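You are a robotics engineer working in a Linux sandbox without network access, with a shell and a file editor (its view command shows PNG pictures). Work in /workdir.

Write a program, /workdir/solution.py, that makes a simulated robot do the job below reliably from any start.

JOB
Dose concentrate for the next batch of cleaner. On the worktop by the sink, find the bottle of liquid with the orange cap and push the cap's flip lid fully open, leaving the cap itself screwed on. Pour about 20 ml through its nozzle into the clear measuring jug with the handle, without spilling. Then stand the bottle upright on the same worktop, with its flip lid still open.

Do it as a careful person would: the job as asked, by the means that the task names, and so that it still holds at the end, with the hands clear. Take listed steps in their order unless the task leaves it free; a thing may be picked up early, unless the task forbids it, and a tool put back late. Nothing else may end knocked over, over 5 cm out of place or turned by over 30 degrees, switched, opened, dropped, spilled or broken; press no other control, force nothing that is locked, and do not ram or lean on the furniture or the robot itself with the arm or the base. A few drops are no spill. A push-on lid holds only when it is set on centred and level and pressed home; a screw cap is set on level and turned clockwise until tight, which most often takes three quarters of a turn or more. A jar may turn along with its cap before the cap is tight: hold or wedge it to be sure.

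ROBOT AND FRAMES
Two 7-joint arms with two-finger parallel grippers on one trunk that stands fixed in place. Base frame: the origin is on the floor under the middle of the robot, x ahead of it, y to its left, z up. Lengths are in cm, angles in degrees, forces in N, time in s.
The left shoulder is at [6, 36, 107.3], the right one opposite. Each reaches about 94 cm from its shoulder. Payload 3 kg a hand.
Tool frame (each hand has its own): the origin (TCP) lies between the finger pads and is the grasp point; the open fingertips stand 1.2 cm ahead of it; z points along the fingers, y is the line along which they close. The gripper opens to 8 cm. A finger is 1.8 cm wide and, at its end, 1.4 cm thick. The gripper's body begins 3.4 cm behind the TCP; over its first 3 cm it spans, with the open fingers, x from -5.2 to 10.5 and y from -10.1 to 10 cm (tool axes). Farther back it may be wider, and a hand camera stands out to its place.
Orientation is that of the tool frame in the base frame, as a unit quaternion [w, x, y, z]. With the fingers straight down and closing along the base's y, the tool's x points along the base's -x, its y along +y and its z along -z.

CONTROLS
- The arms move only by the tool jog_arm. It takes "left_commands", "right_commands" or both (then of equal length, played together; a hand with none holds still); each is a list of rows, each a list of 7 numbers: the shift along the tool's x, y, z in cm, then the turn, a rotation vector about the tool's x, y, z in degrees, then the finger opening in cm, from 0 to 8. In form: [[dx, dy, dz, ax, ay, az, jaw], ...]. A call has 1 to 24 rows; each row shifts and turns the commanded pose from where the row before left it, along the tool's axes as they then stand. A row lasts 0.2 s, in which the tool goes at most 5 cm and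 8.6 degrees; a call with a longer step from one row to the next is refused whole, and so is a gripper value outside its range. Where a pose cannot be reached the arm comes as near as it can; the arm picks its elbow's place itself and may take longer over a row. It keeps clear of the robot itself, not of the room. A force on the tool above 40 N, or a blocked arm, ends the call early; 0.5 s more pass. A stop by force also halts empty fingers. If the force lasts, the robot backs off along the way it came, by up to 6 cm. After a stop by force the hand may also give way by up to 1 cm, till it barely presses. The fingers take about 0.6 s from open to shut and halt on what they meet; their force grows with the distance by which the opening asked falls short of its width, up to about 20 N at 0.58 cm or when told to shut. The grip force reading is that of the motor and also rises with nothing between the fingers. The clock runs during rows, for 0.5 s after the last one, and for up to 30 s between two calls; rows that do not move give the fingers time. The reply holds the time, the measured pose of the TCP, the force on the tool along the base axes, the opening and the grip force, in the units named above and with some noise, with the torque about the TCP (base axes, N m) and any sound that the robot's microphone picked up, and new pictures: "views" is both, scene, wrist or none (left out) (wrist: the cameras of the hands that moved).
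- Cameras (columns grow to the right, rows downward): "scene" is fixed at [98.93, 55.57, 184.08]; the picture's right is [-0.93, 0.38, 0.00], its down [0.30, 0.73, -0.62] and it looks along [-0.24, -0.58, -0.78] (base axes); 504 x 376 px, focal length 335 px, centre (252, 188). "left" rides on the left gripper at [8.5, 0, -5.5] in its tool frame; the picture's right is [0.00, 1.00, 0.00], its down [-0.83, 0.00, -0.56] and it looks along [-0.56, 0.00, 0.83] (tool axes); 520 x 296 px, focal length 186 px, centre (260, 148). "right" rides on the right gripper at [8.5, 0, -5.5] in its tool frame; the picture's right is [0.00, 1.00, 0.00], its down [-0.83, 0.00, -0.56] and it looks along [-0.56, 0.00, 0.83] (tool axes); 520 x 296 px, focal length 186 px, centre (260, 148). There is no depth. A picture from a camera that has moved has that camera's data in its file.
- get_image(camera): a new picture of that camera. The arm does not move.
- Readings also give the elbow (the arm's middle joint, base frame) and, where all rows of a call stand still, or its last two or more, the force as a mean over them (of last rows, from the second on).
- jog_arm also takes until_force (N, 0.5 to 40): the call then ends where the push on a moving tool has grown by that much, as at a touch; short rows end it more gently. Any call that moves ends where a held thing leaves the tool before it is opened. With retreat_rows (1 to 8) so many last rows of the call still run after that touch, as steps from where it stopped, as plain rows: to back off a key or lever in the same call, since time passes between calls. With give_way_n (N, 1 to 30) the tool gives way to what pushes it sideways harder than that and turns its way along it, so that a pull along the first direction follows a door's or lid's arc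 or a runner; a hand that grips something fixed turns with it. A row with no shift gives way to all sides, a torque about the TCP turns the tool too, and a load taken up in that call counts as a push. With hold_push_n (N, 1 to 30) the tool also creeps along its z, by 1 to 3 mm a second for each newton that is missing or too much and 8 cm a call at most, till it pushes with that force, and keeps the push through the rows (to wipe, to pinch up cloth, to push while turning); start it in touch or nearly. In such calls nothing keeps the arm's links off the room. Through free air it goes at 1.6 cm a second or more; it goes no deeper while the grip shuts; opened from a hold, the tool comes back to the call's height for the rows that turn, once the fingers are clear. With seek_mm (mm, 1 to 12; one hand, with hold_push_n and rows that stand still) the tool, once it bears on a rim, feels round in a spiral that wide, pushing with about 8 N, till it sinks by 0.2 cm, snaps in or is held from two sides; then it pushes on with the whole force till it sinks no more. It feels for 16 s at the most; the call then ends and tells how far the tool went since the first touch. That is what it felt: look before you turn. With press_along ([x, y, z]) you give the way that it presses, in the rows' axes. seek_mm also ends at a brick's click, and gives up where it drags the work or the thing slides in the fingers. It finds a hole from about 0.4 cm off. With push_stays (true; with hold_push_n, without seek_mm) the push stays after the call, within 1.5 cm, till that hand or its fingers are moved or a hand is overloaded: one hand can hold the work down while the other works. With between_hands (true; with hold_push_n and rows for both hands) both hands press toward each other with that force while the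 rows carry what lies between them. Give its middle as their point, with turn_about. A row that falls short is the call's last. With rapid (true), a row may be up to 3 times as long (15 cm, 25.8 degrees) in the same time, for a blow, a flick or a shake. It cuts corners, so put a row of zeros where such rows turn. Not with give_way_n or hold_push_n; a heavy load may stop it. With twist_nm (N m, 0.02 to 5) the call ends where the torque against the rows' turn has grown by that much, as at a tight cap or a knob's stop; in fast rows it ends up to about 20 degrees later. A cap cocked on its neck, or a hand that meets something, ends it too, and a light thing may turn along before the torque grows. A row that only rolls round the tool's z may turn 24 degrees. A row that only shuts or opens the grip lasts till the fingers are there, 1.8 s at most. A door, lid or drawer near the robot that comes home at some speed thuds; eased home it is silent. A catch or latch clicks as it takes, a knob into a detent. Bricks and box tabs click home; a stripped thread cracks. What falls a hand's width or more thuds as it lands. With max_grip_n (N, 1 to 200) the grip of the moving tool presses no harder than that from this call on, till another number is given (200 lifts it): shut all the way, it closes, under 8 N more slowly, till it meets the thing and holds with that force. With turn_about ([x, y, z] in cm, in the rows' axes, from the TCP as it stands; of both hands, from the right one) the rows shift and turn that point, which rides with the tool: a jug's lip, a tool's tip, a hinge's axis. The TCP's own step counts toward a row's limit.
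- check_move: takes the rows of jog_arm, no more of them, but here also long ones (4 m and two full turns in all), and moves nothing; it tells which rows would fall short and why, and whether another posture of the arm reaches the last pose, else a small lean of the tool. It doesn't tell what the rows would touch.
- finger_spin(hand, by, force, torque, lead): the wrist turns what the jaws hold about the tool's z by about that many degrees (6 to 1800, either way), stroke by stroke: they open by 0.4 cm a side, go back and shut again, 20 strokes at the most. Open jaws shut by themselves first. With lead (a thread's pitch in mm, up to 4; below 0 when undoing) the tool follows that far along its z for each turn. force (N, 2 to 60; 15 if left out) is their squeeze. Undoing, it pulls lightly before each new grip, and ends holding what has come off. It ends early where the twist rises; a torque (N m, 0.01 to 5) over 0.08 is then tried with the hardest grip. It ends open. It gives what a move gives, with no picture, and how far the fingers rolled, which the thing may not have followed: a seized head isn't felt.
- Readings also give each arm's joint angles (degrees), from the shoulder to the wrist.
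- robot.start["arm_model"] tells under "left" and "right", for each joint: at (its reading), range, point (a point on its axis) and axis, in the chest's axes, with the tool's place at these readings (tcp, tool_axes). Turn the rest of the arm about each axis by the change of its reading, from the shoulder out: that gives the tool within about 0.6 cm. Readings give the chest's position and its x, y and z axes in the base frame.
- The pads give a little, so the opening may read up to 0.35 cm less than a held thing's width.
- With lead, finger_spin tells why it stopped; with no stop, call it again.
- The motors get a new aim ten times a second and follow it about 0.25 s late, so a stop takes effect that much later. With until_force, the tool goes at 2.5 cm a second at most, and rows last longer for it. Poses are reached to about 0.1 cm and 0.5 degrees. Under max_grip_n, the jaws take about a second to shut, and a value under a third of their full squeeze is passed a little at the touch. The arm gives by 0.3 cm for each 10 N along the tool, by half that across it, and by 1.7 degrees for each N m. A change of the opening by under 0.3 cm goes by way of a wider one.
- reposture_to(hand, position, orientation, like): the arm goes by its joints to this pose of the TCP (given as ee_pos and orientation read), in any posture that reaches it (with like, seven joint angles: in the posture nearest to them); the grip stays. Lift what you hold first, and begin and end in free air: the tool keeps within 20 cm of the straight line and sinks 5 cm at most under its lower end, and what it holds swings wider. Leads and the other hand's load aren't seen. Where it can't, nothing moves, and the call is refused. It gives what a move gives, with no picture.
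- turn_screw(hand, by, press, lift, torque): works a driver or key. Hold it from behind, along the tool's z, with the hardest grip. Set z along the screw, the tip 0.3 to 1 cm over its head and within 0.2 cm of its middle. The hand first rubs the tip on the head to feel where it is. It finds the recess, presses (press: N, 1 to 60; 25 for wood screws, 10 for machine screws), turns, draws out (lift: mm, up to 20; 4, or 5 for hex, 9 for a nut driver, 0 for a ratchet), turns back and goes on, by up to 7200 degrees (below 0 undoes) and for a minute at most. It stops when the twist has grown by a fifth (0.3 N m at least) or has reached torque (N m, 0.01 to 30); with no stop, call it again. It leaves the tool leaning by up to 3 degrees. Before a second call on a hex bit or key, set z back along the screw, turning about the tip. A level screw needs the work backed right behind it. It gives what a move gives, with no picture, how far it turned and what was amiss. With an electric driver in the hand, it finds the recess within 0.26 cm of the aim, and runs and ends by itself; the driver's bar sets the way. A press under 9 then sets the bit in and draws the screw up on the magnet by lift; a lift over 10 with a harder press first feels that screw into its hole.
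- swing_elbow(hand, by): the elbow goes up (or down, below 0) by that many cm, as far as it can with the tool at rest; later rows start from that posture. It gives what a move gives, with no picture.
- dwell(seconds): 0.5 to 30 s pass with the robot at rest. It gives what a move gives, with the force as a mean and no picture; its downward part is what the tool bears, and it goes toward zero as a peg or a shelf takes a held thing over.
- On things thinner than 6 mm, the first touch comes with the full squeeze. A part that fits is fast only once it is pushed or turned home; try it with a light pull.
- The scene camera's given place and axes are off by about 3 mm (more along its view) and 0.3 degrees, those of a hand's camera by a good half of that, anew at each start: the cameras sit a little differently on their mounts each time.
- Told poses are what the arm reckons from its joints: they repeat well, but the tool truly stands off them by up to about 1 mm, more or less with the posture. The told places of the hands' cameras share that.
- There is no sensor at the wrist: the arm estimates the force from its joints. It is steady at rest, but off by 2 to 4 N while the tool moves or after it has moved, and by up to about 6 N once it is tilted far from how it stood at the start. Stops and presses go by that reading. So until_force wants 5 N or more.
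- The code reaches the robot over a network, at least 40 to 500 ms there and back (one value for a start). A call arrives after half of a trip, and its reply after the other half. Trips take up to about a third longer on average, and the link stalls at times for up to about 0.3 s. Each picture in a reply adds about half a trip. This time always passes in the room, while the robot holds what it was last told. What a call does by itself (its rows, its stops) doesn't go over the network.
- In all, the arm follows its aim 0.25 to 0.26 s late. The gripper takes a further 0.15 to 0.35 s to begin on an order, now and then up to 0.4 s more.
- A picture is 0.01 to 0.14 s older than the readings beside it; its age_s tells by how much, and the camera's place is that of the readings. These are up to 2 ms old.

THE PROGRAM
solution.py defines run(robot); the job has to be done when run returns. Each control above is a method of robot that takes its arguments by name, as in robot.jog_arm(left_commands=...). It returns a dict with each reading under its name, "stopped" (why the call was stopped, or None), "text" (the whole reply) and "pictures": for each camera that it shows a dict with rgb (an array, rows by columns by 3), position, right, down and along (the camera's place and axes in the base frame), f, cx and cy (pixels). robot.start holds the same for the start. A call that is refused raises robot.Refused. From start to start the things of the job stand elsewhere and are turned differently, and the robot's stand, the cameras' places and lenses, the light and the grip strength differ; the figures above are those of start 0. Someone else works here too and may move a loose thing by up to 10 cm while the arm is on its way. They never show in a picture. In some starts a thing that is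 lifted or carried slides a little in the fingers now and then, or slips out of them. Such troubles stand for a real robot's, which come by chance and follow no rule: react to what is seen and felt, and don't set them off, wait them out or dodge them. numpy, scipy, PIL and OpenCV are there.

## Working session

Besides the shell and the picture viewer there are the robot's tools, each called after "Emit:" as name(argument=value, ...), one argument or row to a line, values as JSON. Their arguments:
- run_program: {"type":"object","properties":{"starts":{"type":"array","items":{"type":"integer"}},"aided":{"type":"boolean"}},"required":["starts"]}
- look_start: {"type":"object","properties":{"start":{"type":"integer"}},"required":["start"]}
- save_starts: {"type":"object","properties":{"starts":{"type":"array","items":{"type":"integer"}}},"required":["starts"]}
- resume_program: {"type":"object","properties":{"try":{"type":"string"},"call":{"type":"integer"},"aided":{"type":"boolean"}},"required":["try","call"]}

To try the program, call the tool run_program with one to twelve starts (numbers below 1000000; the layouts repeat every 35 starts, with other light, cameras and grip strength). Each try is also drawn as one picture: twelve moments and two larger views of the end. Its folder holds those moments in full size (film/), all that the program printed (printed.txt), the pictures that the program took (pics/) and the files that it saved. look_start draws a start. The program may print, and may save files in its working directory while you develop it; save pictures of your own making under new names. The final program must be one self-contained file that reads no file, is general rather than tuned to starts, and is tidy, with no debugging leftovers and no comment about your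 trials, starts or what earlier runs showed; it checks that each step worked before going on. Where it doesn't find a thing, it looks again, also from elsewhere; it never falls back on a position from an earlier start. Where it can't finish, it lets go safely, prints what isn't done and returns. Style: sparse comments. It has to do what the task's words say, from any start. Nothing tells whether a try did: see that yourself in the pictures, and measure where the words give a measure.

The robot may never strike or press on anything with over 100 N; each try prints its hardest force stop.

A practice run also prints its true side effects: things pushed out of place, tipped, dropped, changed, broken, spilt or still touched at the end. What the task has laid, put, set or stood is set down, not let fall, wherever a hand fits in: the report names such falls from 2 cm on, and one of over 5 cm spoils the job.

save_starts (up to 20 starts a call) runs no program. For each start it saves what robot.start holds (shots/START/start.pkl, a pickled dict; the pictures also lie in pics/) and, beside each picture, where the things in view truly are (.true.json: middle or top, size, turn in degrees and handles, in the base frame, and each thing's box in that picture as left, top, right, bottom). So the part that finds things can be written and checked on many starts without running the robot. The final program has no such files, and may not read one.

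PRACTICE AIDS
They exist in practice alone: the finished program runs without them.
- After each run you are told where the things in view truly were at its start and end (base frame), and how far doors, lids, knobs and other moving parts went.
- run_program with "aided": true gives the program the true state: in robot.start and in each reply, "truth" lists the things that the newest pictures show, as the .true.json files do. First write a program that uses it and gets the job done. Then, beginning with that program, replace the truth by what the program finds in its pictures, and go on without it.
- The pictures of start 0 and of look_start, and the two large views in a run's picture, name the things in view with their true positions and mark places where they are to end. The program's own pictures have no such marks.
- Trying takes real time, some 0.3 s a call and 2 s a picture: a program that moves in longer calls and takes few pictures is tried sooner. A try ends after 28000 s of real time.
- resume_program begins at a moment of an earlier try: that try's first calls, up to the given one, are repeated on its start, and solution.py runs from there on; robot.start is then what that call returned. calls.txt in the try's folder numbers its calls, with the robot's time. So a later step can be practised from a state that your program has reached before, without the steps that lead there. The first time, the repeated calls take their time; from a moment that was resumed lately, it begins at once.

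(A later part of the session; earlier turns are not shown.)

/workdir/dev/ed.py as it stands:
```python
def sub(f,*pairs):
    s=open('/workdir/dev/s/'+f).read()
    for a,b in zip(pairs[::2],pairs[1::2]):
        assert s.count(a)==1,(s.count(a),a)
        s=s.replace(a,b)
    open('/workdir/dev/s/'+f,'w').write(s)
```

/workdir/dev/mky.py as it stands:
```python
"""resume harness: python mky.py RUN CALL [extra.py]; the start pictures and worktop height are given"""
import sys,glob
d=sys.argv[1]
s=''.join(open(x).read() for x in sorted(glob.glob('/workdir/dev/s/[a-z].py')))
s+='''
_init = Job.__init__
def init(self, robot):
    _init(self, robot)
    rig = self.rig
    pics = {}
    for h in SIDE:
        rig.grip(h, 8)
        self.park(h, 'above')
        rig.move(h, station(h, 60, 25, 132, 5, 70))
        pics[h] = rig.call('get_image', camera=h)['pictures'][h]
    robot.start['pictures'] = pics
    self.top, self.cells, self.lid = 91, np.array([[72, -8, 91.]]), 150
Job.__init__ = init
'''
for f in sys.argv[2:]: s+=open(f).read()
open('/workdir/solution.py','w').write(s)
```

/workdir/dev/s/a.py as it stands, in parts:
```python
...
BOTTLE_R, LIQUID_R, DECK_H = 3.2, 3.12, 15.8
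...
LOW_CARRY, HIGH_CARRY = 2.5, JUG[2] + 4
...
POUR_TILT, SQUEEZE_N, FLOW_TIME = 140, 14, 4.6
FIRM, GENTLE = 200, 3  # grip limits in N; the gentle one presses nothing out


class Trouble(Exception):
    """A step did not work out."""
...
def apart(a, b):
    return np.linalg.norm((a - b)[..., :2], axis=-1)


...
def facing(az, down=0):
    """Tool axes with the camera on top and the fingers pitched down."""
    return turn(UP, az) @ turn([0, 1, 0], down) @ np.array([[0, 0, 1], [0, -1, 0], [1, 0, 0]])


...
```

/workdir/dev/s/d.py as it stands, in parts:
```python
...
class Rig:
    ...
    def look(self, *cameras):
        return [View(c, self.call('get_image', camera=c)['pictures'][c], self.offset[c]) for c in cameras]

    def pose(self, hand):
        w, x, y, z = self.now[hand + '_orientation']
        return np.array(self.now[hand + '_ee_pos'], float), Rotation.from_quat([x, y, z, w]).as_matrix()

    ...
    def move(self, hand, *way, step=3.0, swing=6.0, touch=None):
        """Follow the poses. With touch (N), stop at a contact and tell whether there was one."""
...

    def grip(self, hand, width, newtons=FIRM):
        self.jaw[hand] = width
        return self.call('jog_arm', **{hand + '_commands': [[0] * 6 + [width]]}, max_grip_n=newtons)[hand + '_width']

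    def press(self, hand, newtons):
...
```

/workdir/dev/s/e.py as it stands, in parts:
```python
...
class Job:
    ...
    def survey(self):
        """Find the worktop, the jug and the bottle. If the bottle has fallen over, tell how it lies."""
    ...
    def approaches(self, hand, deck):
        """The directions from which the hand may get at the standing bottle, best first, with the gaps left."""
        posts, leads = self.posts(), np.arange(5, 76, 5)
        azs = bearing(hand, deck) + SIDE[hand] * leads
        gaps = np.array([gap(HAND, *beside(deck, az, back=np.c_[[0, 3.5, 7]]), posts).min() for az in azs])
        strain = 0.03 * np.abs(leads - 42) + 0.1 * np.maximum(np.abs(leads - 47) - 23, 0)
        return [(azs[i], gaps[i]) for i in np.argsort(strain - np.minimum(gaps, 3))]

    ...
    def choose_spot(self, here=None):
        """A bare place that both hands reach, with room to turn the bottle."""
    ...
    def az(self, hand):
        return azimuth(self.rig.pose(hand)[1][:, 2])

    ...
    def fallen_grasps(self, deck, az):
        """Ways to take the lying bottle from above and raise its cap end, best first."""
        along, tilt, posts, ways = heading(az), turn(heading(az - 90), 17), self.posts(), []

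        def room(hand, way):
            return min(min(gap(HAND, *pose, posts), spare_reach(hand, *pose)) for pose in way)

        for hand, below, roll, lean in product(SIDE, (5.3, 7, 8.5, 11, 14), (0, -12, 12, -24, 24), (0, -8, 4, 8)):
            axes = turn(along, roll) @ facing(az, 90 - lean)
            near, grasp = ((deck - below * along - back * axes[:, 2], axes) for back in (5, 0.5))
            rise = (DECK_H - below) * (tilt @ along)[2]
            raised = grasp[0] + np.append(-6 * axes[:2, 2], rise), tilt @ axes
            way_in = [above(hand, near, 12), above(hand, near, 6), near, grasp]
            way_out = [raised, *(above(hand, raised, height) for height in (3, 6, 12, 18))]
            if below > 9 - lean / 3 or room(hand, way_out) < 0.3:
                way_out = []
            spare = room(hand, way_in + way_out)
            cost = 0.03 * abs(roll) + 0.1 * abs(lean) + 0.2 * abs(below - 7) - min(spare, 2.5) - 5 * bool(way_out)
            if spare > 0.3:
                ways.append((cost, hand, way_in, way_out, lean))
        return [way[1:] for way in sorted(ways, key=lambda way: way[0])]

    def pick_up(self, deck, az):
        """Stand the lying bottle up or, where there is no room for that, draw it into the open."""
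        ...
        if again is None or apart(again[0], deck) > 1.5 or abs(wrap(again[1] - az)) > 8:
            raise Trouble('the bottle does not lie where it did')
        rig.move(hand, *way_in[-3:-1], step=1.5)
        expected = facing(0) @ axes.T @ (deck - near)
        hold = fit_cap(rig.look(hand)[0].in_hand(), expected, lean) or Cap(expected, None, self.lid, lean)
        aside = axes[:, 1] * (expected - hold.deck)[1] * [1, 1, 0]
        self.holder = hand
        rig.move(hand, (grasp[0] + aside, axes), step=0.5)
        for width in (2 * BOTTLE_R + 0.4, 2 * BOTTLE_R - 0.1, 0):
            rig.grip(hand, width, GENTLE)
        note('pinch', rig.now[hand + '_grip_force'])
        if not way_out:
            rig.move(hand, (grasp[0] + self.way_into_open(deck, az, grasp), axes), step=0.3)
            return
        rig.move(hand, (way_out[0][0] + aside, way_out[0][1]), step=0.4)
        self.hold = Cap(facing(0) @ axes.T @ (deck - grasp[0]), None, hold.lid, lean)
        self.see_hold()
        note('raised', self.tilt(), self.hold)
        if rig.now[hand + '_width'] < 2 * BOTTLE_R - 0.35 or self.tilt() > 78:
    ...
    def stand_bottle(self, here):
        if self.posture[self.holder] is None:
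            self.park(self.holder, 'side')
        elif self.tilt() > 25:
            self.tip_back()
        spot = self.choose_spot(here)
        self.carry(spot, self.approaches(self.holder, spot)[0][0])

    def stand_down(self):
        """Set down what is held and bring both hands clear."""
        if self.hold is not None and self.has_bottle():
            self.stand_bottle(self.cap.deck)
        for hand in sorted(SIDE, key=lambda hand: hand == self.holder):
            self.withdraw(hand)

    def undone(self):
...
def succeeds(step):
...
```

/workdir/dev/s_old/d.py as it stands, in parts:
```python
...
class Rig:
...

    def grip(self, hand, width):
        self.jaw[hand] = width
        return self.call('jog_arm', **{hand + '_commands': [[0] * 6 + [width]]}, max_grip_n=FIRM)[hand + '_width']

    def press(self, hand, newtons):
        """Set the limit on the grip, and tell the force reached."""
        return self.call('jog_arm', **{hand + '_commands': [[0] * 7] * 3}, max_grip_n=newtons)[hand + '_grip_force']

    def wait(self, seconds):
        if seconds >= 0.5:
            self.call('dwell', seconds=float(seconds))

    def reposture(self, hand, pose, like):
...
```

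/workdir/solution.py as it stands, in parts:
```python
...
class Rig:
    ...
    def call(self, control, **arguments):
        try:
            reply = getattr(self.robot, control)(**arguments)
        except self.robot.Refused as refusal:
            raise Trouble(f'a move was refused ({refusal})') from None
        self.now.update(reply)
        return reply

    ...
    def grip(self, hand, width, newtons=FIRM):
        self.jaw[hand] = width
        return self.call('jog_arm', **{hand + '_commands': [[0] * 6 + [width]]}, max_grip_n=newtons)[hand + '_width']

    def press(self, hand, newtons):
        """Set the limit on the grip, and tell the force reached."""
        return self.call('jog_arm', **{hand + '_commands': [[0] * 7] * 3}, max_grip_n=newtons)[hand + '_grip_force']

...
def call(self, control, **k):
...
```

```bash
cd /workdir/dev; f=$(ls -d ../runs/*/ | tail -1)log.txt; echo $f; n=$(grep -n "^fallen" $f | head -1 | cut -d: -f1); sed -n "$((n+4)),$((n+38))p" $f | grep -v "T steel" | cut -c1-150
```

```text
../runs/027_start10/log.txt
check every row is in reach
pickup right [79.9   1.99 94.66] [ 0.03  0.41 -0.91] 0 31.2 9
  > 27 193.3 jog_ r [ 71.3  -8.3 114.8] q [  15   23    5   78   16   71 -156] el 133 F [-0.3, -0.4, 1.4] w 7.98
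  > 28 195.3 jog_ r [ 75.6  -1.9 110.7] q [  16   38    8   64   18   69 -158] el 127 F [-0.5, 1.5, 0.8] w 7.98
fallen [86.7  1.7 94.2] -3.2 0.79
  > 30 198.3 jog_ r [79.8  0.  98.8] q [  17   54    9   52   16   64 -160] el 119 F [-1.2, 0.7, 1.1] w 7.98
cap [  5.26   0.08   6.64  92.09 154.95   0.24] 219.77 0.29 True
  > 32 202.8 jog_ r [79.9  2.1 94.7] q [  19   60    9   49   15   61 -160] el 116 F [0.1, -0.5, 0.1] w 7.98
  > 33 205.0 jog_ r [79.9  2.1 94.7] q [  19   60    9   49   15   61 -160] el 116 F [0.1, 0.1, 1.1] w 6.66
  > 34 206.7 jog_ r [80.   2.1 94.7] q [  19   60    9   49   15   61 -160] el 116 F [0.7, -0.3, 1.2] w 6.29
   T orange cap [86.0, 2.2, 94.1] tab -3.0 tilt 90
  > 35 208.2 jog_ r [80.   2.1 94.7] q [  19   60    9   49   15   61 -160] el 116 F [-0.1, -0.5, 0.5] w 6.32
pinch 4.4
   # stopped in row 9 (right hand): the held thing left the tool; the commanded pose is now the measured one
  > 36 210.4 jog_ r [79.8  0.2 96.6] q [  18   47    9   71   14   41 -165] el 123 F [0.0, -0.1, 0.4] w 5.54
   T orange cap [86.3, 1.3, 94.1] tab -1.0 tilt 90
TROUBLE stopped in row 9 (right hand): the held thing left the tool; the commanded pose is now the measured one
  > 37 212.0 jog_ l [ 57.  30. 132.] q [   9  -31   -2  131   -4   33 -175] el 139 F [1.3, 0.3, 2.3] w 8.01
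   T orange cap [86.2, 1.7, 94.1] tab 0.0 tilt 90
  > 38 214.1 jog_ r [79.8  0.2 97.2] q [  18   46    9   71   14   41 -165] el 123 F [-0.2, -0.5, -0.5] w 7.98
  > 39 216.0 jog_ r [ 78.6  -1.8 101.1] q [  16   40   10   77   14   43 -165] el 126 F [-0.9, 3.3, -0.8] w 7.98
  > 40 217.8 jog_ r [ 78.6  -1.7 116.9] q [  16   37   10   59   11   63 -159] el 128 F [-0.1, 0.7, -0.5] w 7.98
  > 41 220.9 repo r [ 57. -30. 132.] q [   8  -31   -1  131   -4   32 -176] el 139 F [-0.7, 2.8, -3.4] w 7.98
  > 42 221.7 jog_ r [ 57. -30. 132.] q [   8  -31   -1  131   -4   32 -176] el 139 F [-1.0, 2.9, -2.8] w 7.98
  > 44 222.8 jog_ l [ 57.  30. 132.] q [   9  -31   -2  131   -5   33 -175] el 139 F [0.6, 0.4, 2.1] w 8.01
  > 46 225.8 jog_ r [ 74.  -13.1 125.1] q [  14    7    5   99   -6   32 -172] el 138 F [-0.2, 1.5, -3.0] w 7.98
  > 48 228.4 jog_ r [ 56.   -9.9 128. ] q [  19  -22    8  129   -3   25 -172] el 140 F [-0.6, 1.8, -1.7] w 7.98
  > 50 230.5 jog_ r [ 57. -30. 132.] q [  10  -31   -2  131   -4   32 -176] el 139 F [-0.5, 1.3, -0.5] w 7.98
  > 52 232.7 jog_ l [ 74.   13.  125.1] q [  15    8    5   99   -6   32 -172] el 138 F [1.0, 1.8, 1.4] w 8.01
  > 54 234.6 jog_ l [ 56.   10.1 127.9] q [  19  -22    8  130   -3   25 -172] el 140 F [1.9, 1.1, 1.1] w 8.01
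  > 56 236.6 jog_ l [ 56.9  30.  132.1] q [  10  -31   -3  131   -5   33 -175] el 139 F [2.5, 0.7, 1.9] w 8.01
fallen [87.1   1.4  94.05] -0.8 0.76
vessel [72.67 13.23 90.85] 0.6 0.2
vessel [ 91.97 -15.17  90.85] 1.06 0.27
handle 0.0 0.25
```

```bash
cd /workdir/dev; f=../runs/027_start10/log.txt; grep -nE "^(pickup|pinch|raised|TROUBLE|SHOT|spot|carry|   #)" $f | cut -c1-150; n=$(grep -n "^pinch" $f | tail -1 | cut -d: -f1); sed -n "$((n-5)),$((n+30))p" $f | grep -v "T steel" | cut -c1-130; grep -E "^pinch" -B2 -A3 $f | grep -E "  > |T orange" | sed -n 5,14p | cut -c1-130
```

```text
24:pickup right [79.9   1.99 94.66] [ 0.03  0.41 -0.91] 0 31.2 9
35:pinch 4.4
36:   # stopped in row 9 (right hand): the held thing left the tool; the commanded pose is now the measured one
39:TROUBLE stopped in row 9 (right hand): the held thing left the tool; the commanded pose is now the measured one
59:pickup right [80.06  1.3  94.51] [ 0.08  0.4  -0.91] 4 27.53 9
70:pinch 2.4
71:   # stopped in row 9 (right hand): the held thing left the tool; the commanded pose is now the measured one
74:TROUBLE stopped in row 9 (right hand): the held thing left the tool; the commanded pose is now the measured one
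95:pickup right [78.6  -1.02 94.51] [-0.01  0.41 -0.91] 0 24.92 9
107:pinch 6.6
113:raised 73.68 Cap(deck=array([ 0.62, -0.01,  8.02]), tab=np.float64(50.46270399431319), lid=np.float64(149.91551327044044), lean=np.float64(0.52570
125:spot [ 65.1    0.3  106.65] 5.29 right
126:carry 11.85
180:spot [ 64.26   0.12 106.76] 5.7 right
203:TROUBLE the bottle slipped out of the fingers
206:   # heard: thud, thud
227:pickup right [ 65.96 -15.39  94.52] [ 0. -0. -1.] 0 77.37 9
238:pinch 4.5
244:raised 74.66 Cap(deck=array([0.58, 0.02, 6.14]), tab=np.float64(-14.035442082401687), lid=np.float64(151.1890552801579), lean=np.float64(1.7604923
255:spot [ 65.63   0.65 106.62] 4.83 right
256:carry 10.25
309:spot [ 65.59   0.57 106.79] 4.92 right
405:SHOT 15.97 218.51 234.71 16.2
452:SHOT 3.8 234.41 237.92 19.72
453:spot [ 65.68   0.67 106.8 ] 4.81 right
454:carry 3.04
  > 203 488.8 jog_ r [ 65.9 -15.4  94.6] q [  13   22    6  107   -3   50 -101] el 133 F [0.7, 0.8, 0.1] w 7.98
  > 204 490.5 jog_ r [ 65.9 -15.4  94.6] q [  13   22    6  107   -3   50 -101] el 133 F [-0.4, 0.2, 0.6] w 6.79
  > 205 492.0 jog_ r [ 65.9 -15.4  94.6] q [  13   22    6  107   -3   50 -101] el 133 F [-0.6, 0.3, -0.6] w 6.21
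   T orange cap [68.9, -20.1, 94.1] tab -58.0 tilt 90
  > 206 494.4 jog_ r [ 65.9 -15.4  94.6] q [  13   22    6  107   -3   50 -101] el 133 F [-0.6, -0.7, 0.1] w 6.16
pinch 4.5
  > 207 496.4 jog_ r [ 66.  -15.4  97.1] q [ 22  20   1 108 -22  52 -85] el 134 F [1.3, 1.4, -3.3] w 6.16
   T orange cap [68.9, -20.0, 98.1] tab -62.0 tilt 74
   T orange cap [68.9, -20.0, 98.1] tab -62.0 tilt 74
cap [ -1.69   0.48   7.06  61.37 151.91   4.14] 42.68 1.63 True
cap [  0.58   0.02   6.14 345.96 151.19   1.76] 385.93 0.42 False
raised 74.66 Cap(deck=array([0.58, 0.02, 6.14]), tab=np.float64(-14.035442082401687), lid=np.float64(151.1890552801579), lean=np.f
  > 209 499.4 jog_ r [ 66.  -15.4  97. ] q [ 21  20   1 108 -22  52 -85] el 134 F [1.0, 0.4, -1.1] w 6.16
   T orange cap [68.9, -20.1, 98.1] tab -62.0 tilt 74
  > 210 504.8 jog_ r [ 56.9 -29.9 128.1] q [ 16  -8   0 100 -25  90 -87] el 140 F [-0.9, 1.3, -4.0] w 6.16
   T orange cap [58.2, -35.0, 129.9] tab -82.0 tilt 66
  > 211 510.2 jog_ r [ 57.  -29.9 128.1] q [  9   8 -10  76  17 117  38] el 137 F [0.6, -0.2, -1.2] w 6.16
   T orange cap [52.6, -26.9, 130.2] tab 139.0 tilt 63
  > 212 515.1 jog_ r [ 56.  -21.9 124. ] q [ 15 -26 -10 141 102  49  60] el 139 F [-1.0, 1.9, -4.0] w 6.16
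   T orange cap [56.5, -21.1, 129.6] tab 40.0 tilt 3
   T orange cap [56.4, -21.1, 129.6] tab 40.0 tilt 3
cap [  0.29   0.02   6.16 345.8  150.14  -2.52] 486.02 0.23 False
spot [ 65.63   0.65 106.62] 4.83 right
carry 10.25
  > 214 520.7 jog_ r [ 65.4   0.1 124.2] q [ 24   5  -1 110 108  53  60] el 138 F [0.2, -0.7, -3.0] w 6.16
   T orange cap [65.5, 0.7, 129.9] tab 57.0 tilt 0
   T orange cap [65.5, 0.7, 129.8] tab 57.0 tilt 0
cap [  0.32   0.01   6.13 345.3  149.99  -2.49] 509.77 0.45 False
  > 216 525.3 jog_ r [ 65.4   0.  103. ] q [ 21  21   0 116 119  62  37] el 134 F [1.6, 1.7, -2.2] w 6.16
   T orange cap [65.6, 0.6, 108.6] tab 57.0 tilt 1
   T orange cap [65.6, 0.7, 108.7] tab 57.0 tilt 1
cap [  0.32   0.     6.12 345.16 149.67  -2.52] 584.85 0.24 False
  > 218 530.5 jog_ r [ 65.4   0.1 100.7] q [ 21  24   0 115 120  64  34] el 133 F [-0.6, 0.2, 1.0] w 6.16
   T orange cap [65.5, 0.7, 106.3] tab 57.0 tilt 0
cap [  0.32   0.01   6.12 345.13 149.72  -2.48] 602.09 0.26 False
  > 220 532.2 jog_ l [ 57.  30. 132.] q [  12  -31   -4  131   -7   33 -173] el 139 F [1.1, 1.4, 1.5] w 8.01
   T orange cap [86.2, 1.8, 94.1] tab 0.0 tilt 90
  > 68 260.3 jog_ r [80.1  1.4 94.5] q [  18   56   11   56   14   56 -163] el 118 F [-0.5, 0.5, 0.3] w 6.32
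  > 69 263.0 jog_ r [79.6 -1.  97. ] q [  18   43    9   80   16   30 -171] el 125 F [-1.4, 2.5, 0.5] w 5.62
   T orange cap [86.2, 0.3, 94.2] tab 2.0 tilt 90
   T orange cap [86.2, -0.4, 94.1] tab 1.0 tilt 90
  > 101 313.1 jog_ r [78.6 -0.9 94.6] q [  16   53    9   60   17   60 -168] el 120 F [0.2, -0.1, 0.3] w 6.29
  > 102 316.1 jog_ r [78.7 -3.3 96.6] q [  14   41   10   82   18   35 -177] el 126 F [0.2, 0.9, -2.1] w 6.29
   T orange cap [86.1, -2.8, 98.3] tab 48.0 tilt 73
   T orange cap [86.1, -2.8, 98.2] tab 48.0 tilt 73
   T orange cap [68.9, -20.1, 94.1] tab -58.0 tilt 90
```

```bash
cd /workdir/dev; f=../runs/027_start10/log.txt; sed -n 190,210p $f | cut -c1-140; echo; sed -n '452,$p' $f | cut -c1-140; echo; tail -12 ../runs/017_start5/log.txt | cut -c1-140; cat ../runs/017_start5/printed.txt | cut -c1-200; grep -n "def lift" -A8 ../runs/017_start5/solution.py | tail -4
```

```text
cap [ 64.34   0.11 106.8  149.43 149.82   0.  ] 1099.64 0.19 True
  > 167 426.9 jog_ r [ 64.4  -0.1 100.4] q [-32  58  62 101  54  56  53] el 121 F [0.2, 1.9, 2.1] w 8.01
   T orange cap [64.3, 0.1, 106.3] tab 150.0 tilt 0
  > 168 427.8 jog_ r [ 64.4  -0.1 100.4] q [-33  57  62 102  56  54  52] el 121 F [-1.2, 1.2, 0.9] w 8.01
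cap [ 64.32   0.03 106.8  149.75 150.04   0.  ] 1123.22 0.24 True
  > 170 430.1 jog_ r [64.3 -0.1 98.9] q [-32  58  61 102  55  54  51] el 120 F [0.2, 1.6, 2.5] w 8.01
  > 171 431.9 jog_ r [64.4 -0.1 98.9] q [-32  58  61 102  55  54  51] el 120 F [0.1, 1.6, 1.5] w 6.24
  > 172 433.7 jog_ r [ 64.4  -0.  101.4] q [-33  56  63 103  56  54  53] el 122 F [0.0, 0.7, -3.5] w 6.24
   T orange cap [64.3, 0.2, 108.8] tab 150.0 tilt 1
cap [  0.16   0.02   7.81  49.59 149.75   0.11] 1009.35 0.2 False
  > 174 436.9 jog_ r [ 64.4  -0.1 117.5] q [-40  43  73 101  60  57  66] el 129 F [1.6, 0.7, -1.4] w 4.08
   T lid 149.7
   T orange cap [63.3, 1.1, 116.4] tab 147.0 tilt 5
TROUBLE the bottle slipped out of the fingers
  > 175 437.9 jog_ l [ 57.  30. 132.] q [  12  -31   -5  131   -7   33 -173] el 139 F [1.6, 0.9, 1.4] w 8.01
   T orange cap [63.2, 1.1, 116.3] tab 147.0 tilt 5
   # heard: thud, thud
  > 176 439.1 jog_ r [ 64.4  -0.1 117.5] q [-40  43  73 101  60  57  66] el 129 F [1.0, 1.6, 0.4] w 7.98
   T lid 150.0
   T orange cap [70.3, -19.3, 94.2] tab -59.0 tilt 90
  > 177 441.0 jog_ r [ 65.2  -5.  117.5] q [-45  43  73 102  57  61  67] el 129 F [0.3, 1.6, 0.1] w 7.98

SHOT 3.8 234.41 237.92 19.72
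spot [ 65.68   0.67 106.8 ] 4.81 right
carry 3.04
  > 355 753.6 jog_ r [ 65.6   0.6 118.2] q [-46  54  93 110  82  12  43] el 126 F [0.0, 2.0, -1.7] w 6.14
   T orange cap [65.6, 0.9, 125.4] tab 117.0 tilt 0
   T orange cap [65.6, 0.8, 125.4] tab 117.0 tilt 0
cap [  0.15  -0.02   7.77  44.55 149.74  -0.39] 1013.59 0.2 False
  > 357 757.5 jog_ r [ 65.6   0.5 101.5] q [-41  70  82 111  85  14  21] el 117 F [-2.0, 1.7, -3.4] w 6.14
   T orange cap [65.7, 0.7, 108.8] tab 117.0 tilt 0
cap [  0.16  -0.03   7.77  44.37 149.74  -0.32] 1018.56 0.19 False
  > 359 762.4 jog_ r [65.6  0.4 99. ] q [-41  72  80 111  85  16  18] el 116 F [-0.1, 1.8, 1.0] w 6.14
   T orange cap [65.6, 0.6, 106.3] tab 117.0 tilt 0
cap [  0.16  -0.03   7.77  44.43 149.81  -0.23] 1022.87 0.18 False
  > 361 764.5 jog_ r [65.6  0.4 99. ] q [-41  72  80 111  85  15  18] el 116 F [-0.5, 1.0, 1.2] w 8.01
  > 362 766.3 jog_ r [64.  -4.2 98.9] q [-49  71  81 118  82  18  20] el 116 F [-1.1, 2.2, 0.0] w 8.01
cap [ 65.62   0.41 106.77 115.9  150.38   0.  ] 418.54 0.16 False
  > 364 769.1 jog_ r [ 64.   -4.2 116.8] q [-56  54  96 118  80  16  44] el 126 F [0.2, 1.7, 0.5] w 8.01
  > 365 771.0 jog_ r [ 56.  -21.9 124. ] q [-101   54  127  141   78    7   60] el 130 F [0.4, 3.0, 0.3] w 8.01
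there 1.15

   T orange cap [63.0, -6.7, 108.8] tab 118.0 tilt 1
   T orange cap [63.0, -6.7, 108.7] tab 118.0 tilt 1
cap [ -0.08   0.02   7.77  50.09 151.01] 1074.8 0.25 False
  > 444 873.6 jog_ r [63.  -6.6 99. ] q [-53  69  82 122  94  18  10] el 118 F [-2.3, 0.2, -4.2] w 6.24
   T orange cap [63.0, -6.5, 106.3] tab 118.0 tilt 0
cap [ -0.08   0.02   7.78  50.09 151.04] 1059.12 0.27 False
  > 446 876.1 jog_ l [ 57.  30. 132.] q [  14  -31   -6  131   -8   33 -173] el 139 F [0.3, -1.1, 0.9] w 7.99
  > 447 877.8 jog_ r [63.  -6.6 99. ] q [-53  69  82 121  95  17   8] el 117 F [-2.6, -0.4, -2.2] w 7.99
   T orange cap [63.1, -6.4, 106.3] tab 117.0 tilt 0
  > 448 879.9 jog_ r [ 61.1 -11.1  99. ] q [-62  67  83 128  90  20  13] el 119 F [-0.8, 0.3, -1.6] w 7.99
  > 449 882.1 jog_ r [ 61.  -11.2 116.8] q [-72  54 104 128  86  15  39] el 127 F [-2.5, -0.6, -3.1] w 7.99
  > 450 884.7 jog_ r [ 56. -22. 124.] q [-101   54  126  141   79    9   58] el 130 F [-3.4, -2.3, -2.5] w 7.99
Trouble: the bottle has slid too far in the fingers.
Trouble: stopped in row 7 (right hand): the held thing left the tool; the commanded pose is now the measured one.
Trouble: the bottle has slid too far in the fingers.
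Trouble: the bottle has slid too far in the fingers.
Trouble: the bottle has slid too far in the fingers.
Not done: 0.0 ml are poured, not about 20; the bottle was not seen standing open at the end.
715-        self.rig.move(self.holder, self.holding(deck, self.az(self.holder)), step=min(height / 5, 2))
716-
717-    def carry(self, goal, az):
718-        """Take the lifted bottle to this place, over the jug if need be, and set it down."""
```

```bash
cd /workdir/dev; cat > x7.py <<'E'
def run(robot):
    rig = Rig(robot)
    for name, seq in (('1,2,3', (1, 2, 3)), ('1,3', (1, 3)), ('1,3.5', (1, 3.5)), ('2,3', (2, 3)), ('3', (3,))):
        for k in range(4):
            rig.grip('right', 7.6); rig.grip('right', 6.9 + 0.03 * k)
            out = []
            for i, f in enumerate(seq):
                if i == 0: rig.grip('right', 0, f)
                else: rig.press('right', f)
                out.append((rig.now['right_grip_force'], rig.now['right_width']))
            rig.call('jog_arm', right_commands=[[0] * 7] * 8)
            out.append((rig.now['right_grip_force'], rig.now['right_width']))
            print(name, out)
    rig.grip('right', 8)
E
cat s/[a-z].py x7.py > ../solution.py; grep -n "^  > 90 " ../runs/021_start10/log.txt | cut -c1-100
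```

```text
114:  > 90 135.1 jog_ r [66.2 -0.7 98.9] q [-35  64  66 100  48  50  55] el 118 F [0.7, 2.2, 0.8] w 
```

Emit:
resume_program(
  try="021_start10",
  call=90,
)

```text
start 10: the program ran to its end; ended at 308 s after 101 calls; force stops 0; side effects: none; picture: runs/028_start10/film.png
truly, at the start (base frame, cm): flip lid of the concentrate bottle middle [76.0, -19.4, 107.3], turned to -0.0 degrees (shut 0.0, open 150.0); concentrate bottle middle [76.0, -19.4, 98.8], turned 155.0 degrees; measuring jug middle [74.1, 13.2, 98.2], turned -2.0 degrees; right sink unit worktop top [90.8, -14.2, 91.0], turned -90.0 degrees; orange cap middle [76.0, -19.4, 106.3], turned 155.0 degrees
truly, at the end (base frame, cm): flip lid of the concentrate bottle middle [68.5, -1.8, 107.0], turned to 150.0 degrees (shut 0.0, open 150.0); concentrate bottle middle [66.2, -0.5, 98.8], turned -121.0 degrees; measuring jug middle [74.1, 13.2, 98.2], turned -2.0 degrees; right sink unit worktop top [90.8, -14.2, 91.0], turned -90.0 degrees; orange cap middle [66.2, -0.5, 106.3], turned -121.0 degrees; steel pot middle [91.9, -15.0, 96.5], turned 0.0 degrees; stirring paddle middle [91.9, -17.0, 100.1], turned 0.0 degrees; top right sink unit drawer middle [84.5, -17.8, 77.8], slid to 0.0 (shut 0.0, open 47.5); batch pad middle [77.0, -31.0, 91.4], turned -90.0 degrees; second right sink unit drawer middle [84.5, -17.8, 63.5], slid to 0.0 (shut 0.0, open 47.5); empty stock bottle middle [107.9, -13.0, 98.8], turned -70.0 degrees; white cap middle [107.9, -13.0, 106.3], turned -70.0 degrees; flip lid of the empty stock bottle middle [107.9, -13.0, 107.3], turned to -0.0 degrees (shut 0.0, open 150.0)
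truly, parts that move: flip lid of the concentrate bottle turns from 0 (shut) to 150 (open) degrees: -0 at the start, -0 to 150 on the way, 150 at the end; flip lid of the empty stock bottle turns from 0 (shut) to 150 (open) degrees: -0 at the start, -0 to -0 on the way, -0 at the end; top right sink unit drawer slides from 0 (shut) to 475 (open) mm: 0 at the start, 0 to 0 on the way, 0 at the end; second right sink unit drawer slides from 0 (shut) to 475 (open) mm: 0 at the start, 0 to 0 on the way, 0 at the end
1,2,3 [(13.1, 6.29), (4.3, 6.29), (4.3, 6.29), (4.6, 6.29)]
1,2,3 [(4.3, 6.29), (4.3, 6.29), (4.6, 6.29), (4.1, 6.29)]
1,2,3 [(3.5, 6.29), (3.8, 6.29), (3.6, 6.29), (4.3, 6.29)]
1,2,3 [(3.1, 6.29), (2.6, 6.29), (2.9, 6.29), (2.5, 6.29)]
1,3 [(4.3, 6.29), (4.6, 6.29), (4.3, 6.29)]
1,3 [(5.0, 6.29), (4.9, 6.29), (4.4, 6.29)]
1,3 [(4.4, 6.29), (4.5, 6.29), (4.3, 6.29)]
1,3 [(4.8, 6.29), (4.7, 6.29), (4.6, 6.29)]
1,3.5 [(17.2, 6.27), (5.7, 6.29), (5.0, 6.29)]
1,3.5 [(4.6, 6.29), (4.6, 6.29), (4.4, 6.29)]
1,3.5 [(4.6, 6.29), (4.6, 6.29), (4.8, 6.29)]
1,3.5 [(14.0, 6.27), (5.0, 6.29), (4.4, 6.29)]
2,3 [(4.9, 6.29), (4.9, 6.29), (4.3, 6.29)]
2,3 [(13.5, 6.27), (4.8, 6.29), (4.9, 6.29)]
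2,3 [(4.7, 6.29), (3.9, 6.29), (4.4, 6.29)]
2,3 [(5.0, 6.29), (4.7, 6.29), (4.9, 6.29)]
3 [(5.0, 6.29), (4.8, 6.29)]
3 [(4.4, 6.29), (4.6, 6.29)]
3 [(5.1, 6.29), (4.7, 6.29)]
3 [(4.1, 6.29), (4.8, 6.29)]
```

```bash
cd /workdir/dev; cat > x7.py <<'E'
def run(robot):
    rig = Rig(robot)
    F = lambda: rig.now['right_grip_force']
    for lim in (200, 3, 200, 3):
        rig.grip('right', 8); rig.grip('right', 7, lim)
        out = []
        for w in np.arange(6.55, 6.1, -0.03):
            rig.grip('right', float(w), lim)
            out.append(f"{w:.2f}:{F()}/{rig.now['right_width']}")
            if F() > 4.5: break
        print(lim, *out)
    for f in (2, 3):
      for w in (6.5, 6.45, 6.55, 6.6):
        rig.grip('right', 8); rig.grip('right', 7, f); rig.grip('right', w, f)
        out = [F(), rig.now['right_width']]
        for _ in range(3): out.append(rig.press('right', f))
        print('press', f, w, out)
    rig.grip('right', 8)
E
cat s/[a-z].py x7.py > ../solution.py
```

```text
(no output)
```

Emit:
resume_program(
  try="021_start10",
  call=90,
)

```text
start 10: the program ran to its end; ended at 289 s after 116 calls; force stops 0; side effects: none; picture: runs/029_start10/film.png
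truly, at the start (base frame, cm): flip lid of the concentrate bottle middle [76.0, -19.4, 107.3], turned to -0.0 degrees (shut 0.0, open 150.0); concentrate bottle middle [76.0, -19.4, 98.8], turned 155.0 degrees; measuring jug middle [74.1, 13.2, 98.2], turned -2.0 degrees; right sink unit worktop top [90.8, -14.2, 91.0], turned -90.0 degrees; orange cap middle [76.0, -19.4, 106.3], turned 155.0 degrees
truly, at the end (base frame, cm): flip lid of the concentrate bottle middle [68.5, -1.8, 107.0], turned to 150.0 degrees (shut 0.0, open 150.0); concentrate bottle middle [66.2, -0.5, 98.8], turned -120.0 degrees; measuring jug middle [74.1, 13.2, 98.2], turned -2.0 degrees; right sink unit worktop top [90.8, -14.2, 91.0], turned -90.0 degrees; orange cap middle [66.2, -0.5, 106.3], turned -120.0 degrees; steel pot middle [91.9, -15.0, 96.5], turned 0.0 degrees; stirring paddle middle [91.9, -17.0, 100.1], turned 0.0 degrees; top right sink unit drawer middle [84.5, -17.8, 77.8], slid to 0.0 (shut 0.0, open 47.5); batch pad middle [77.0, -31.0, 91.4], turned -90.0 degrees; second right sink unit drawer middle [84.5, -17.8, 63.5], slid to 0.0 (shut 0.0, open 47.5); empty stock bottle middle [107.9, -13.0, 98.8], turned -70.0 degrees; white cap middle [107.9, -13.0, 106.3], turned -70.0 degrees; flip lid of the empty stock bottle middle [107.9, -13.0, 107.3], turned to -0.0 degrees (shut 0.0, open 150.0)
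truly, parts that move: flip lid of the concentrate bottle turns from 0 (shut) to 150 (open) degrees: -0 at the start, -0 to 150 on the way, 150 at the end; top right sink unit drawer slides from 0 (shut) to 475 (open) mm: 0 at the start, 0 to 0 on the way, 0 at the end; second right sink unit drawer slides from 0 (shut) to 475 (open) mm: 0 at the start, 0 to 0 on the way, 0 at the end; flip lid of the empty stock bottle turns from 0 (shut) to 150 (open) degrees: -0 at the start, -0 to -0 on the way, -0 at the end
200 6.55:0.1/6.55 6.52:0.1/6.55 6.49:0.1/6.55 6.46:0.0/6.55 6.43:0.0/6.47 6.40:0.0/6.47 6.37:0.4/6.37 6.34:0.0/6.37 6.31:0.4/6.37 6.28:0.3/6.37 6.25:0.9/6.29 6.22:0.9/6.29 6.19:4.3/6.29 6.16:4.0/6.29 6.13:8.3/6.29
3 6.55:0.0/6.5 6.52:0.1/6.5 6.49:0.1/6.5 6.46:0.0/6.5 6.43:0.1/6.5 6.40:0.0/6.5 6.37:0.1/6.4 6.34:0.1/6.4 6.31:0.1/6.4 6.28:0.0/6.4 6.25:0.1/6.29 6.22:0.7/6.29 6.19:4.1/6.29 6.16:4.2/6.29 6.13:4.1/6.29 6.10:3.9/6.29
200 6.55:0.1/6.58 6.52:0.0/6.58 6.49:0.0/6.5 6.46:0.2/6.5 6.43:0.1/6.5 6.40:0.1/6.5 6.37:0.0/6.4 6.34:0.1/6.4 6.31:0.2/6.4 6.28:0.0/6.4 6.25:0.9/6.29 6.22:0.7/6.29 6.19:3.6/6.29 6.16:4.1/6.29 6.13:8.4/6.29
3 6.55:0.0/6.42 6.52:0.0/6.42 6.49:3.4/6.29 6.46:0.0/6.4 6.43:0.0/6.5 6.40:0.1/6.5 6.37:0.0/6.4 6.34:0.0/6.4 6.31:0.1/6.4 6.28:0.0/6.4 6.25:0.2/6.29 6.22:0.1/6.29 6.19:4.6/6.29
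press 2 6.5 [0.0, 6.45, 5.3, 5.3, 6.1]
press 2 6.45 [0.0, 6.34, 4.9, 4.6, 5.3]
press 2 6.55 [0.0, 6.4, 4.2, 4.5, 4.5]
press 2 6.6 [0.0, 6.68, 4.5, 4.6, 4.3]
press 3 6.5 [0.1, 6.5, 5.4, 4.9, 4.7]
press 3 6.45 [0.0, 6.5, 5.0, 4.6, 4.8]
press 3 6.55 [0.1, 6.42, 4.5, 4.6, 4.3]
press 3 6.6 [0.0, 6.58, 5.3, 5.4, 5.7]
```

```bash
cd /workdir/dev; python - <<'E'
from ed import sub
sub('a.py',"FIRM, GENTLE = 200, 3  # grip limits in N; the gentle one presses nothing out\n","FIRM = 200  # the grip limit that means none\n")
sub('d.py',"def grip(self, hand, width, newtons=FIRM):","def grip(self, hand, width):",
"[[0] * 6 + [width]]}, max_grip_n=newtons)[hand + '_width']\n","""[[0] * 6 + [width]]}, max_grip_n=FIRM)[hand + '_width']

    def pinch(self, hand):
        \"\"\"Close on the bottle bit by bit, too lightly to press out its liquid.\"\"\"
        for width in np.arange(0.2, -0.5, -0.03) + 2 * BOTTLE_R:
            self.grip(hand, float(width))
            if self.now[hand + '_grip_force'] > 2.8:
                return
        raise Trouble('the fingers missed the bottle')
""")
sub('e.py',
"""        for width in (2 * BOTTLE_R + 0.4, 2 * BOTTLE_R - 0.1, 0):
            rig.grip(hand, width, GENTLE)
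""","""        rig.pinch(hand)
""",
"for back in (5, 0.5))","for back in (5, 0.1 + abs(lean) / 25))",
"np.append(-6 * axes[:2, 2], rise)","np.append(-3.5 * axes[:2, 2], rise)",
"""            self.stand_bottle(self.cap.deck)
        for hand""","""            self.stand_bottle(self.cap.deck)
        elif self.hold is not None and self.rig.now[self.holder + '_width'] > 0.5:
            self.lower_dangling()
        for hand""",
"""    def stand_down(self):
""",'''    def lower_dangling(self):
        """The bottle has slid and hangs by its top: let it down by feel."""
        rig, hand, spot = self.rig, self.holder, self.choose_spot(self.cap.deck)
        position, axes = rig.pose(hand)
        if apart(position, spot) > 3:
            axes = facing(self.approaches(hand, spot)[0][0])
            height = spot[2] + (HIGH_CARRY if position[2] > spot[2] else LOW_CARRY)
            rig.move(hand, (np.append(position[:2], height), facing(self.az(hand))),
                     (np.append(spot[:2], height), axes), step=1)
        rig.move(hand, (np.append(rig.pose(hand)[0][:2], spot[2] - 3.5), axes), step=0.3, touch=6)
        self.hold = None

    def stand_down(self):
''')
E
cat > y1.py <<'E'
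def run(robot):
    job = Job(robot)
    def step():
        fallen = job.survey()
        if fallen: job.pick_up(*fallen)
        else: print('upright')
    succeeds(step); succeeds(job.stand_down); job.rig.look('scene', 'left', 'right')
E
python mky.py 021_start10 y1.py; python -m py_compile ../solution.py
```

```text
(no output)
```

Emit:
resume_program(
  try="021_start10",
  call=102,
  aided=true,
)

```text
start 10: the program ran to its end; ended at 226 s after 53 calls; force stops 0; side effects: concentrate bottle tipped; spilled 11 ml or g; something was spilt; picture: runs/030_start10/film.png
truly, at the start (base frame, cm): flip lid of the concentrate bottle middle [76.0, -19.4, 107.3], turned to -0.0 degrees (shut 0.0, open 150.0); concentrate bottle middle [76.0, -19.4, 98.8], turned 155.0 degrees; measuring jug middle [74.1, 13.2, 98.2], turned -2.0 degrees; right sink unit worktop top [90.8, -14.2, 91.0], turned -90.0 degrees; orange cap middle [76.0, -19.4, 106.3], turned 155.0 degrees
truly, at the end (base frame, cm): flip lid of the concentrate bottle middle [85.6, -3.8, 94.4], turned to 150.0 degrees (shut 0.0, open 150.0); concentrate bottle middle [77.5, -0.7, 94.2], turned 90.0 degrees; measuring jug middle [74.1, 13.2, 98.2], turned -2.0 degrees; right sink unit worktop top [90.8, -14.2, 91.0], turned -90.0 degrees; orange cap middle [85.0, -1.1, 94.2], turned 90.0 degrees; stirring paddle middle [91.9, -17.0, 100.1], turned 0.0 degrees; steel pot middle [91.9, -15.0, 96.5], turned 0.0 degrees; flip lid of the empty stock bottle middle [107.9, -13.0, 107.3], turned to -0.0 degrees (shut 0.0, open 150.0); white cap middle [107.9, -13.0, 106.3], turned -70.0 degrees; empty stock bottle middle [107.9, -13.0, 98.8], turned -70.0 degrees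; batch pad middle [77.0, -31.0, 91.4], turned -90.0 degrees; top right sink unit drawer middle [84.5, -17.8, 77.8], slid to 0.0 (shut 0.0, open 47.5); ink pad middle [98.0, -35.0, 91.8], turned -90.0 degrees
truly, parts that move: flip lid of the concentrate bottle turns from 0 (shut) to 150 (open) degrees: -0 at the start, -0 to 150 on the way, 150 at the end; flip lid of the empty stock bottle turns from 0 (shut) to 150 (open) degrees: -0 at the start, -0 to -0 on the way, -0 at the end; top right sink unit drawer slides from 0 (shut) to 475 (open) mm: 0 at the start, 0 to 0 on the way, 0 at the end; second right sink unit drawer slides from 0 (shut) to 475 (open) mm: 0 at the start, 0 to 0 on the way, 0 at the end
Trouble: stopped in row 11 (right hand): the held thing left the tool; the commanded pose is now the measured one.
Trouble: the right hand fell short.
```

Emit:
resume_program(
  try="021_start1",
  call=148,
  aided=true,
)

```text
start 1: the program ran to its end; ended at 290 s after 54 calls; force stops 0; side effects: concentrate bottle tipped; spilled 3 ml or g; concentrate bottle was dropped, not set down; something was spilt; concentrate bottle was let fall 14 cm into its place; picture: runs/031_start1/film.png
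truly, at the start (base frame, cm): flip lid of the concentrate bottle middle [76.1, -14.8, 107.3], turned to -0.0 degrees (shut 0.0, open 150.0); concentrate bottle middle [76.1, -14.8, 98.8], turned -33.0 degrees; measuring jug middle [76.2, 10.5, 98.2], turned -16.0 degrees; right sink unit worktop top [90.8, -9.2, 91.0], turned -90.0 degrees; orange cap middle [76.1, -14.8, 106.3], turned -33.0 degrees; batch pad middle [77.0, -26.0, 91.4], turned -90.0 degrees
truly, at the end (base frame, cm): flip lid of the concentrate bottle middle [82.9, -9.2, 93.6], turned to 150.0 degrees (shut 0.0, open 150.0); concentrate bottle middle [75.4, -4.8, 94.2], turned -104.0 degrees; measuring jug middle [76.2, 10.6, 98.2], turned -16.0 degrees; right sink unit worktop top [90.8, -9.2, 91.0], turned -90.0 degrees
truly, parts that move: flip lid of the concentrate bottle turns from 0 (shut) to 150 (open) degrees: -0 at the start, -0 to 150 on the way, 150 at the end; flip lid of the empty stock bottle turns from 0 (shut) to 150 (open) degrees: -0 at the start, -0 to -0 on the way, -0 at the end; top right sink unit drawer slides from 0 (shut) to 475 (open) mm: 0 at the start, 0 to 0 on the way, 0 at the end; second right sink unit drawer slides from 0 (shut) to 475 (open) mm: 0 at the start, 0 to 0 on the way, 0 at the end
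Trouble: stopped in row 18 (right hand): the held thing left the tool; the commanded pose is now the measured one.
```

```bash
cd /workdir/dev; for d in $(ls -d ../runs/*/ | tail -2); do echo $d; grep -E "^(fallen|check|pickup|pinch|raised|TROUBLE|SHOT|spot|carry|   #)" ${d}log.txt | cut -c1-150; done
```

```text
../runs/030_start10/
fallen [86.8  1.7 94.2] -4.0 0.79
check every row is in reach
pickup right [79.81  2.15 94.29] [ 0.03  0.41 -0.91] 0 31.33 0
fallen [86.4  1.7 94.2] -4.0 0.77
pinch 42.5
   # stopped in row 11 (right hand): the held thing left the tool; the commanded pose is now the measured one
TROUBLE stopped in row 11 (right hand): the held thing left the tool; the commanded pose is now the measured one
   # right hand out of reach, approached as far as the arm can: row 6 (row 6: the arm is stretched; short by 2.1 cm and 0.0 degrees)
TROUBLE the right hand fell short
../runs/031_start1/
fallen [85.4 -2.3 94.2] 347.6 0.75
check every row is in reach
pickup right [80.18 -1.26 94.44] [ 0.16  0.38 -0.91] 4 37.49 0
fallen [84.9 -1.9 94.2] 349.2 0.86
pinch 14.2
   # stopped in row 18 (right hand): the held thing left the tool; the commanded pose is now the measured one
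TROUBLE stopped in row 18 (right hand): the held thing left the tool; the commanded pose is now the measured one
```

```bash
cd /workdir/dev; for d in 030_start10 031_start1; do grep -B6 -A4 "^pinch" ../runs/$d/log.txt | cut -c1-125; done; grep -A12 "^TROUBLE stopped" ../runs/030_start10/log.txt | grep "  >" | cut -c1-125
```

```text
  > 41 211.2 jog_ r [79.8  2.2 94.3] q [  19   60   10   50   15   61 -159] el 116 F [0.0, -0.3, 0.4] w 6.34
  > 42 212.0 jog_ r [79.8  2.2 94.3] q [  19   60   10   50   15   61 -159] el 116 F [0.3, -0.5, 0.1] w 6.34
  > 43 212.8 jog_ r [79.8  2.2 94.3] q [  19   60   10   50   15   61 -159] el 116 F [0.2, -0.2, 0.4] w 6.34
  > 44 213.7 jog_ r [79.8  2.2 94.3] q [  19   60   10   50   15   61 -159] el 116 F [0.1, -0.4, 0.1] w 6.34
  > 45 216.1 jog_ r [79.9  2.2 94.3] q [  19   60   10   49   15   61 -159] el 116 F [-1.6, 1.5, 2.2] w 6.27
   T orange cap [86.0, 2.0, 94.1] tab -3.0 tilt 90
pinch 42.5
   # stopped in row 11 (right hand): the held thing left the tool; the commanded pose is now the measured one
  > 46 218.8 jog_ r [78.9 -0.2 94.3] q [  16   53   10   61   16   57 -162] el 120 F [0.1, -0.3, 1.8] w 7.67
   T orange cap [85.1, -0.5, 94.2] tab -2.0 tilt 90
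TROUBLE stopped in row 11 (right hand): the held thing left the tool; the commanded pose is now the measured one
   T orange cap [84.5, -2.2, 94.1] tab 168.0 tilt 90
  > 42 275.0 jog_ r [80.2 -1.3 94.4] q [  16   50   11   67   13   46 -153] el 121 F [-1.7, 0.9, 2.3] w 6.38
  > 43 275.7 jog_ r [80.2 -1.3 94.4] q [  16   50   11   67   13   46 -153] el 121 F [-1.9, 0.9, 2.6] w 6.38
  > 44 276.5 jog_ r [80.2 -1.3 94.4] q [  16   50   11   67   13   46 -153] el 121 F [-1.7, 1.1, 2.4] w 6.38
  > 45 277.8 jog_ r [80.2 -1.3 94.4] q [  16   50   11   67   13   46 -153] el 121 F [-1.8, 1.2, 2.2] w 6.28
   T orange cap [84.5, -2.1, 94.1] tab 168.0 tilt 90
pinch 14.2
   # stopped in row 18 (right hand): the held thing left the tool; the commanded pose is now the measured one
  > 46 281.8 jog_ r [78.4 -5.5 94.4] q [  13   43   10   79   17   43 -158] el 125 F [-1.1, 1.9, 2.4] w 7.65
   T orange cap [82.7, -6.6, 94.2] tab 166.0 tilt 90
TROUBLE stopped in row 18 (right hand): the held thing left the tool; the commanded pose is now the measured one
  > 47 220.4 jog_ l [ 57.   30.1 132. ] q [   8  -31   -1  131   -3   32 -176] el 139 F [0.8, 0.8, 1.9] w 8.01
  > 48 221.6 jog_ r [78.9 -0.2 94.3] q [  16   53   10   61   16   57 -162] el 120 F [-0.3, 1.7, -0.2] w 7.98
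  > 49 223.2 jog_ r [78.7 -2.2 98.9] q [  14   48   11   63   16   60 -162] el 122 F [0.4, -1.1, 0.3] w 7.98
  > 50 225.1 jog_ r [ 78.5  -2.2 114.8] q [  16   56   13   26   10   88 -153] el 118 F [0.4, 1.3, 0.4] w 7.98
```

```bash
cd /workdir/dev; for d in 030_start10 031_start1; do grep -B22 "^pinch" ../runs/$d/log.txt | grep -E "  >|cap " | awk '{ if ($1==">") printf "%s@%s:%s ", $2,$3,$NF; else print }'; echo; done; tail -22 ../runs/030_start10/calls.txt | head -20 | tr '\n' ';'; ls ../runs/030_start10/film
```

```text
27@193.9:7.98 28@195.2:7.98 30@198.1:7.98 cap [  5.2    0.03   6.69  94.07 154.24   0.67] 215.49 0.27 True
32@201.7:7.98 33@203.2:6.58 34@204.0:6.58 35@204.8:6.58 36@205.7:6.58 37@207.2:6.47 38@208.0:6.47 39@208.9:6.47 40@209.7:6.47 41@211.2:6.34 42@212.0:6.34 43@212.8:6.34 44@213.7:6.34 45@216.1:6.27    T orange cap [86.0, 2.0, 94.1] tab -3.0 tilt 90

30@261.8:7.96 cap [  5.2    0.1    4.99  95.7  149.24   4.32] 316.53 0.29 True
32@265.1:7.96 33@266.2:6.55    T orange cap [84.7, -1.9, 94.2] tab 170.0 tilt 90
34@267.0:6.55 35@267.7:6.55 36@268.5:6.55 37@269.2:6.55 38@270.0:6.55 39@272.1:6.46    T orange cap [84.6, -2.1, 94.1] tab 168.0 tilt 90
40@272.9:6.46    T orange cap [84.6, -2.0, 94.1] tab 168.0 tilt 90
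41@274.2:6.38    T orange cap [84.5, -2.2, 94.1] tab 168.0 tilt 90
42@275.0:6.38 43@275.7:6.38 44@276.5:6.38 45@277.8:6.28    T orange cap [84.5, -2.1, 94.1] tab 168.0 tilt 90

134 201.7 s jog_arm;135 203.2 s jog_arm;136 204.0 s jog_arm;137 204.8 s jog_arm;138 205.7 s jog_arm;139 207.2 s jog_arm;140 208.0 s jog_arm;141 208.9 s jog_arm;142 209.7 s jog_arm;143 211.2 s jog_arm;144 212.0 s jog_arm;145 212.8 s jog_arm;146 213.7 s jog_arm;147 216.1 s jog_arm;148 218.8 s jog_arm;149 220.4 s jog_arm;150 221.6 s jog_arm;151 223.2 s jog_arm;152 225.1 s jog_arm;153 225.3 s get_image;00_158s.png
01_167s.png
02_167s.png
03_178s.png
04_183s.png
05_194s.png
06_194s.png
07_205s.png
08_216s.png
09_225s.png
10_225s.png
11_226s.png
```

```bash
cd /workdir/dev; cat > x7.py <<'E'
def run(robot):
    rig = Rig(robot)
    F = lambda: f"{rig.now['right_grip_force']}/{rig.now['right_width']}"
    for rep in range(3):
        for w in np.arange(6.36, 6.0, -0.03):
            rig.grip('right', 7); t = rig.now['time_s']; rig.grip('right', float(w)); out = [round(rig.now['time_s'] - t, 1), F()]
            for _ in range(2):
                rig.call('jog_arm', right_commands=[[0] * 6 + [float(w)]] * 2); out.append(F())
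            print(f'{w:.2f}', *out)
            if rig.now['right_grip_force'] > 2.5: break
    rig.grip('right', 8); rig.look('left')
E
cat s/[a-z].py x7.py > ../solution.py
```

```text
(no output)
```

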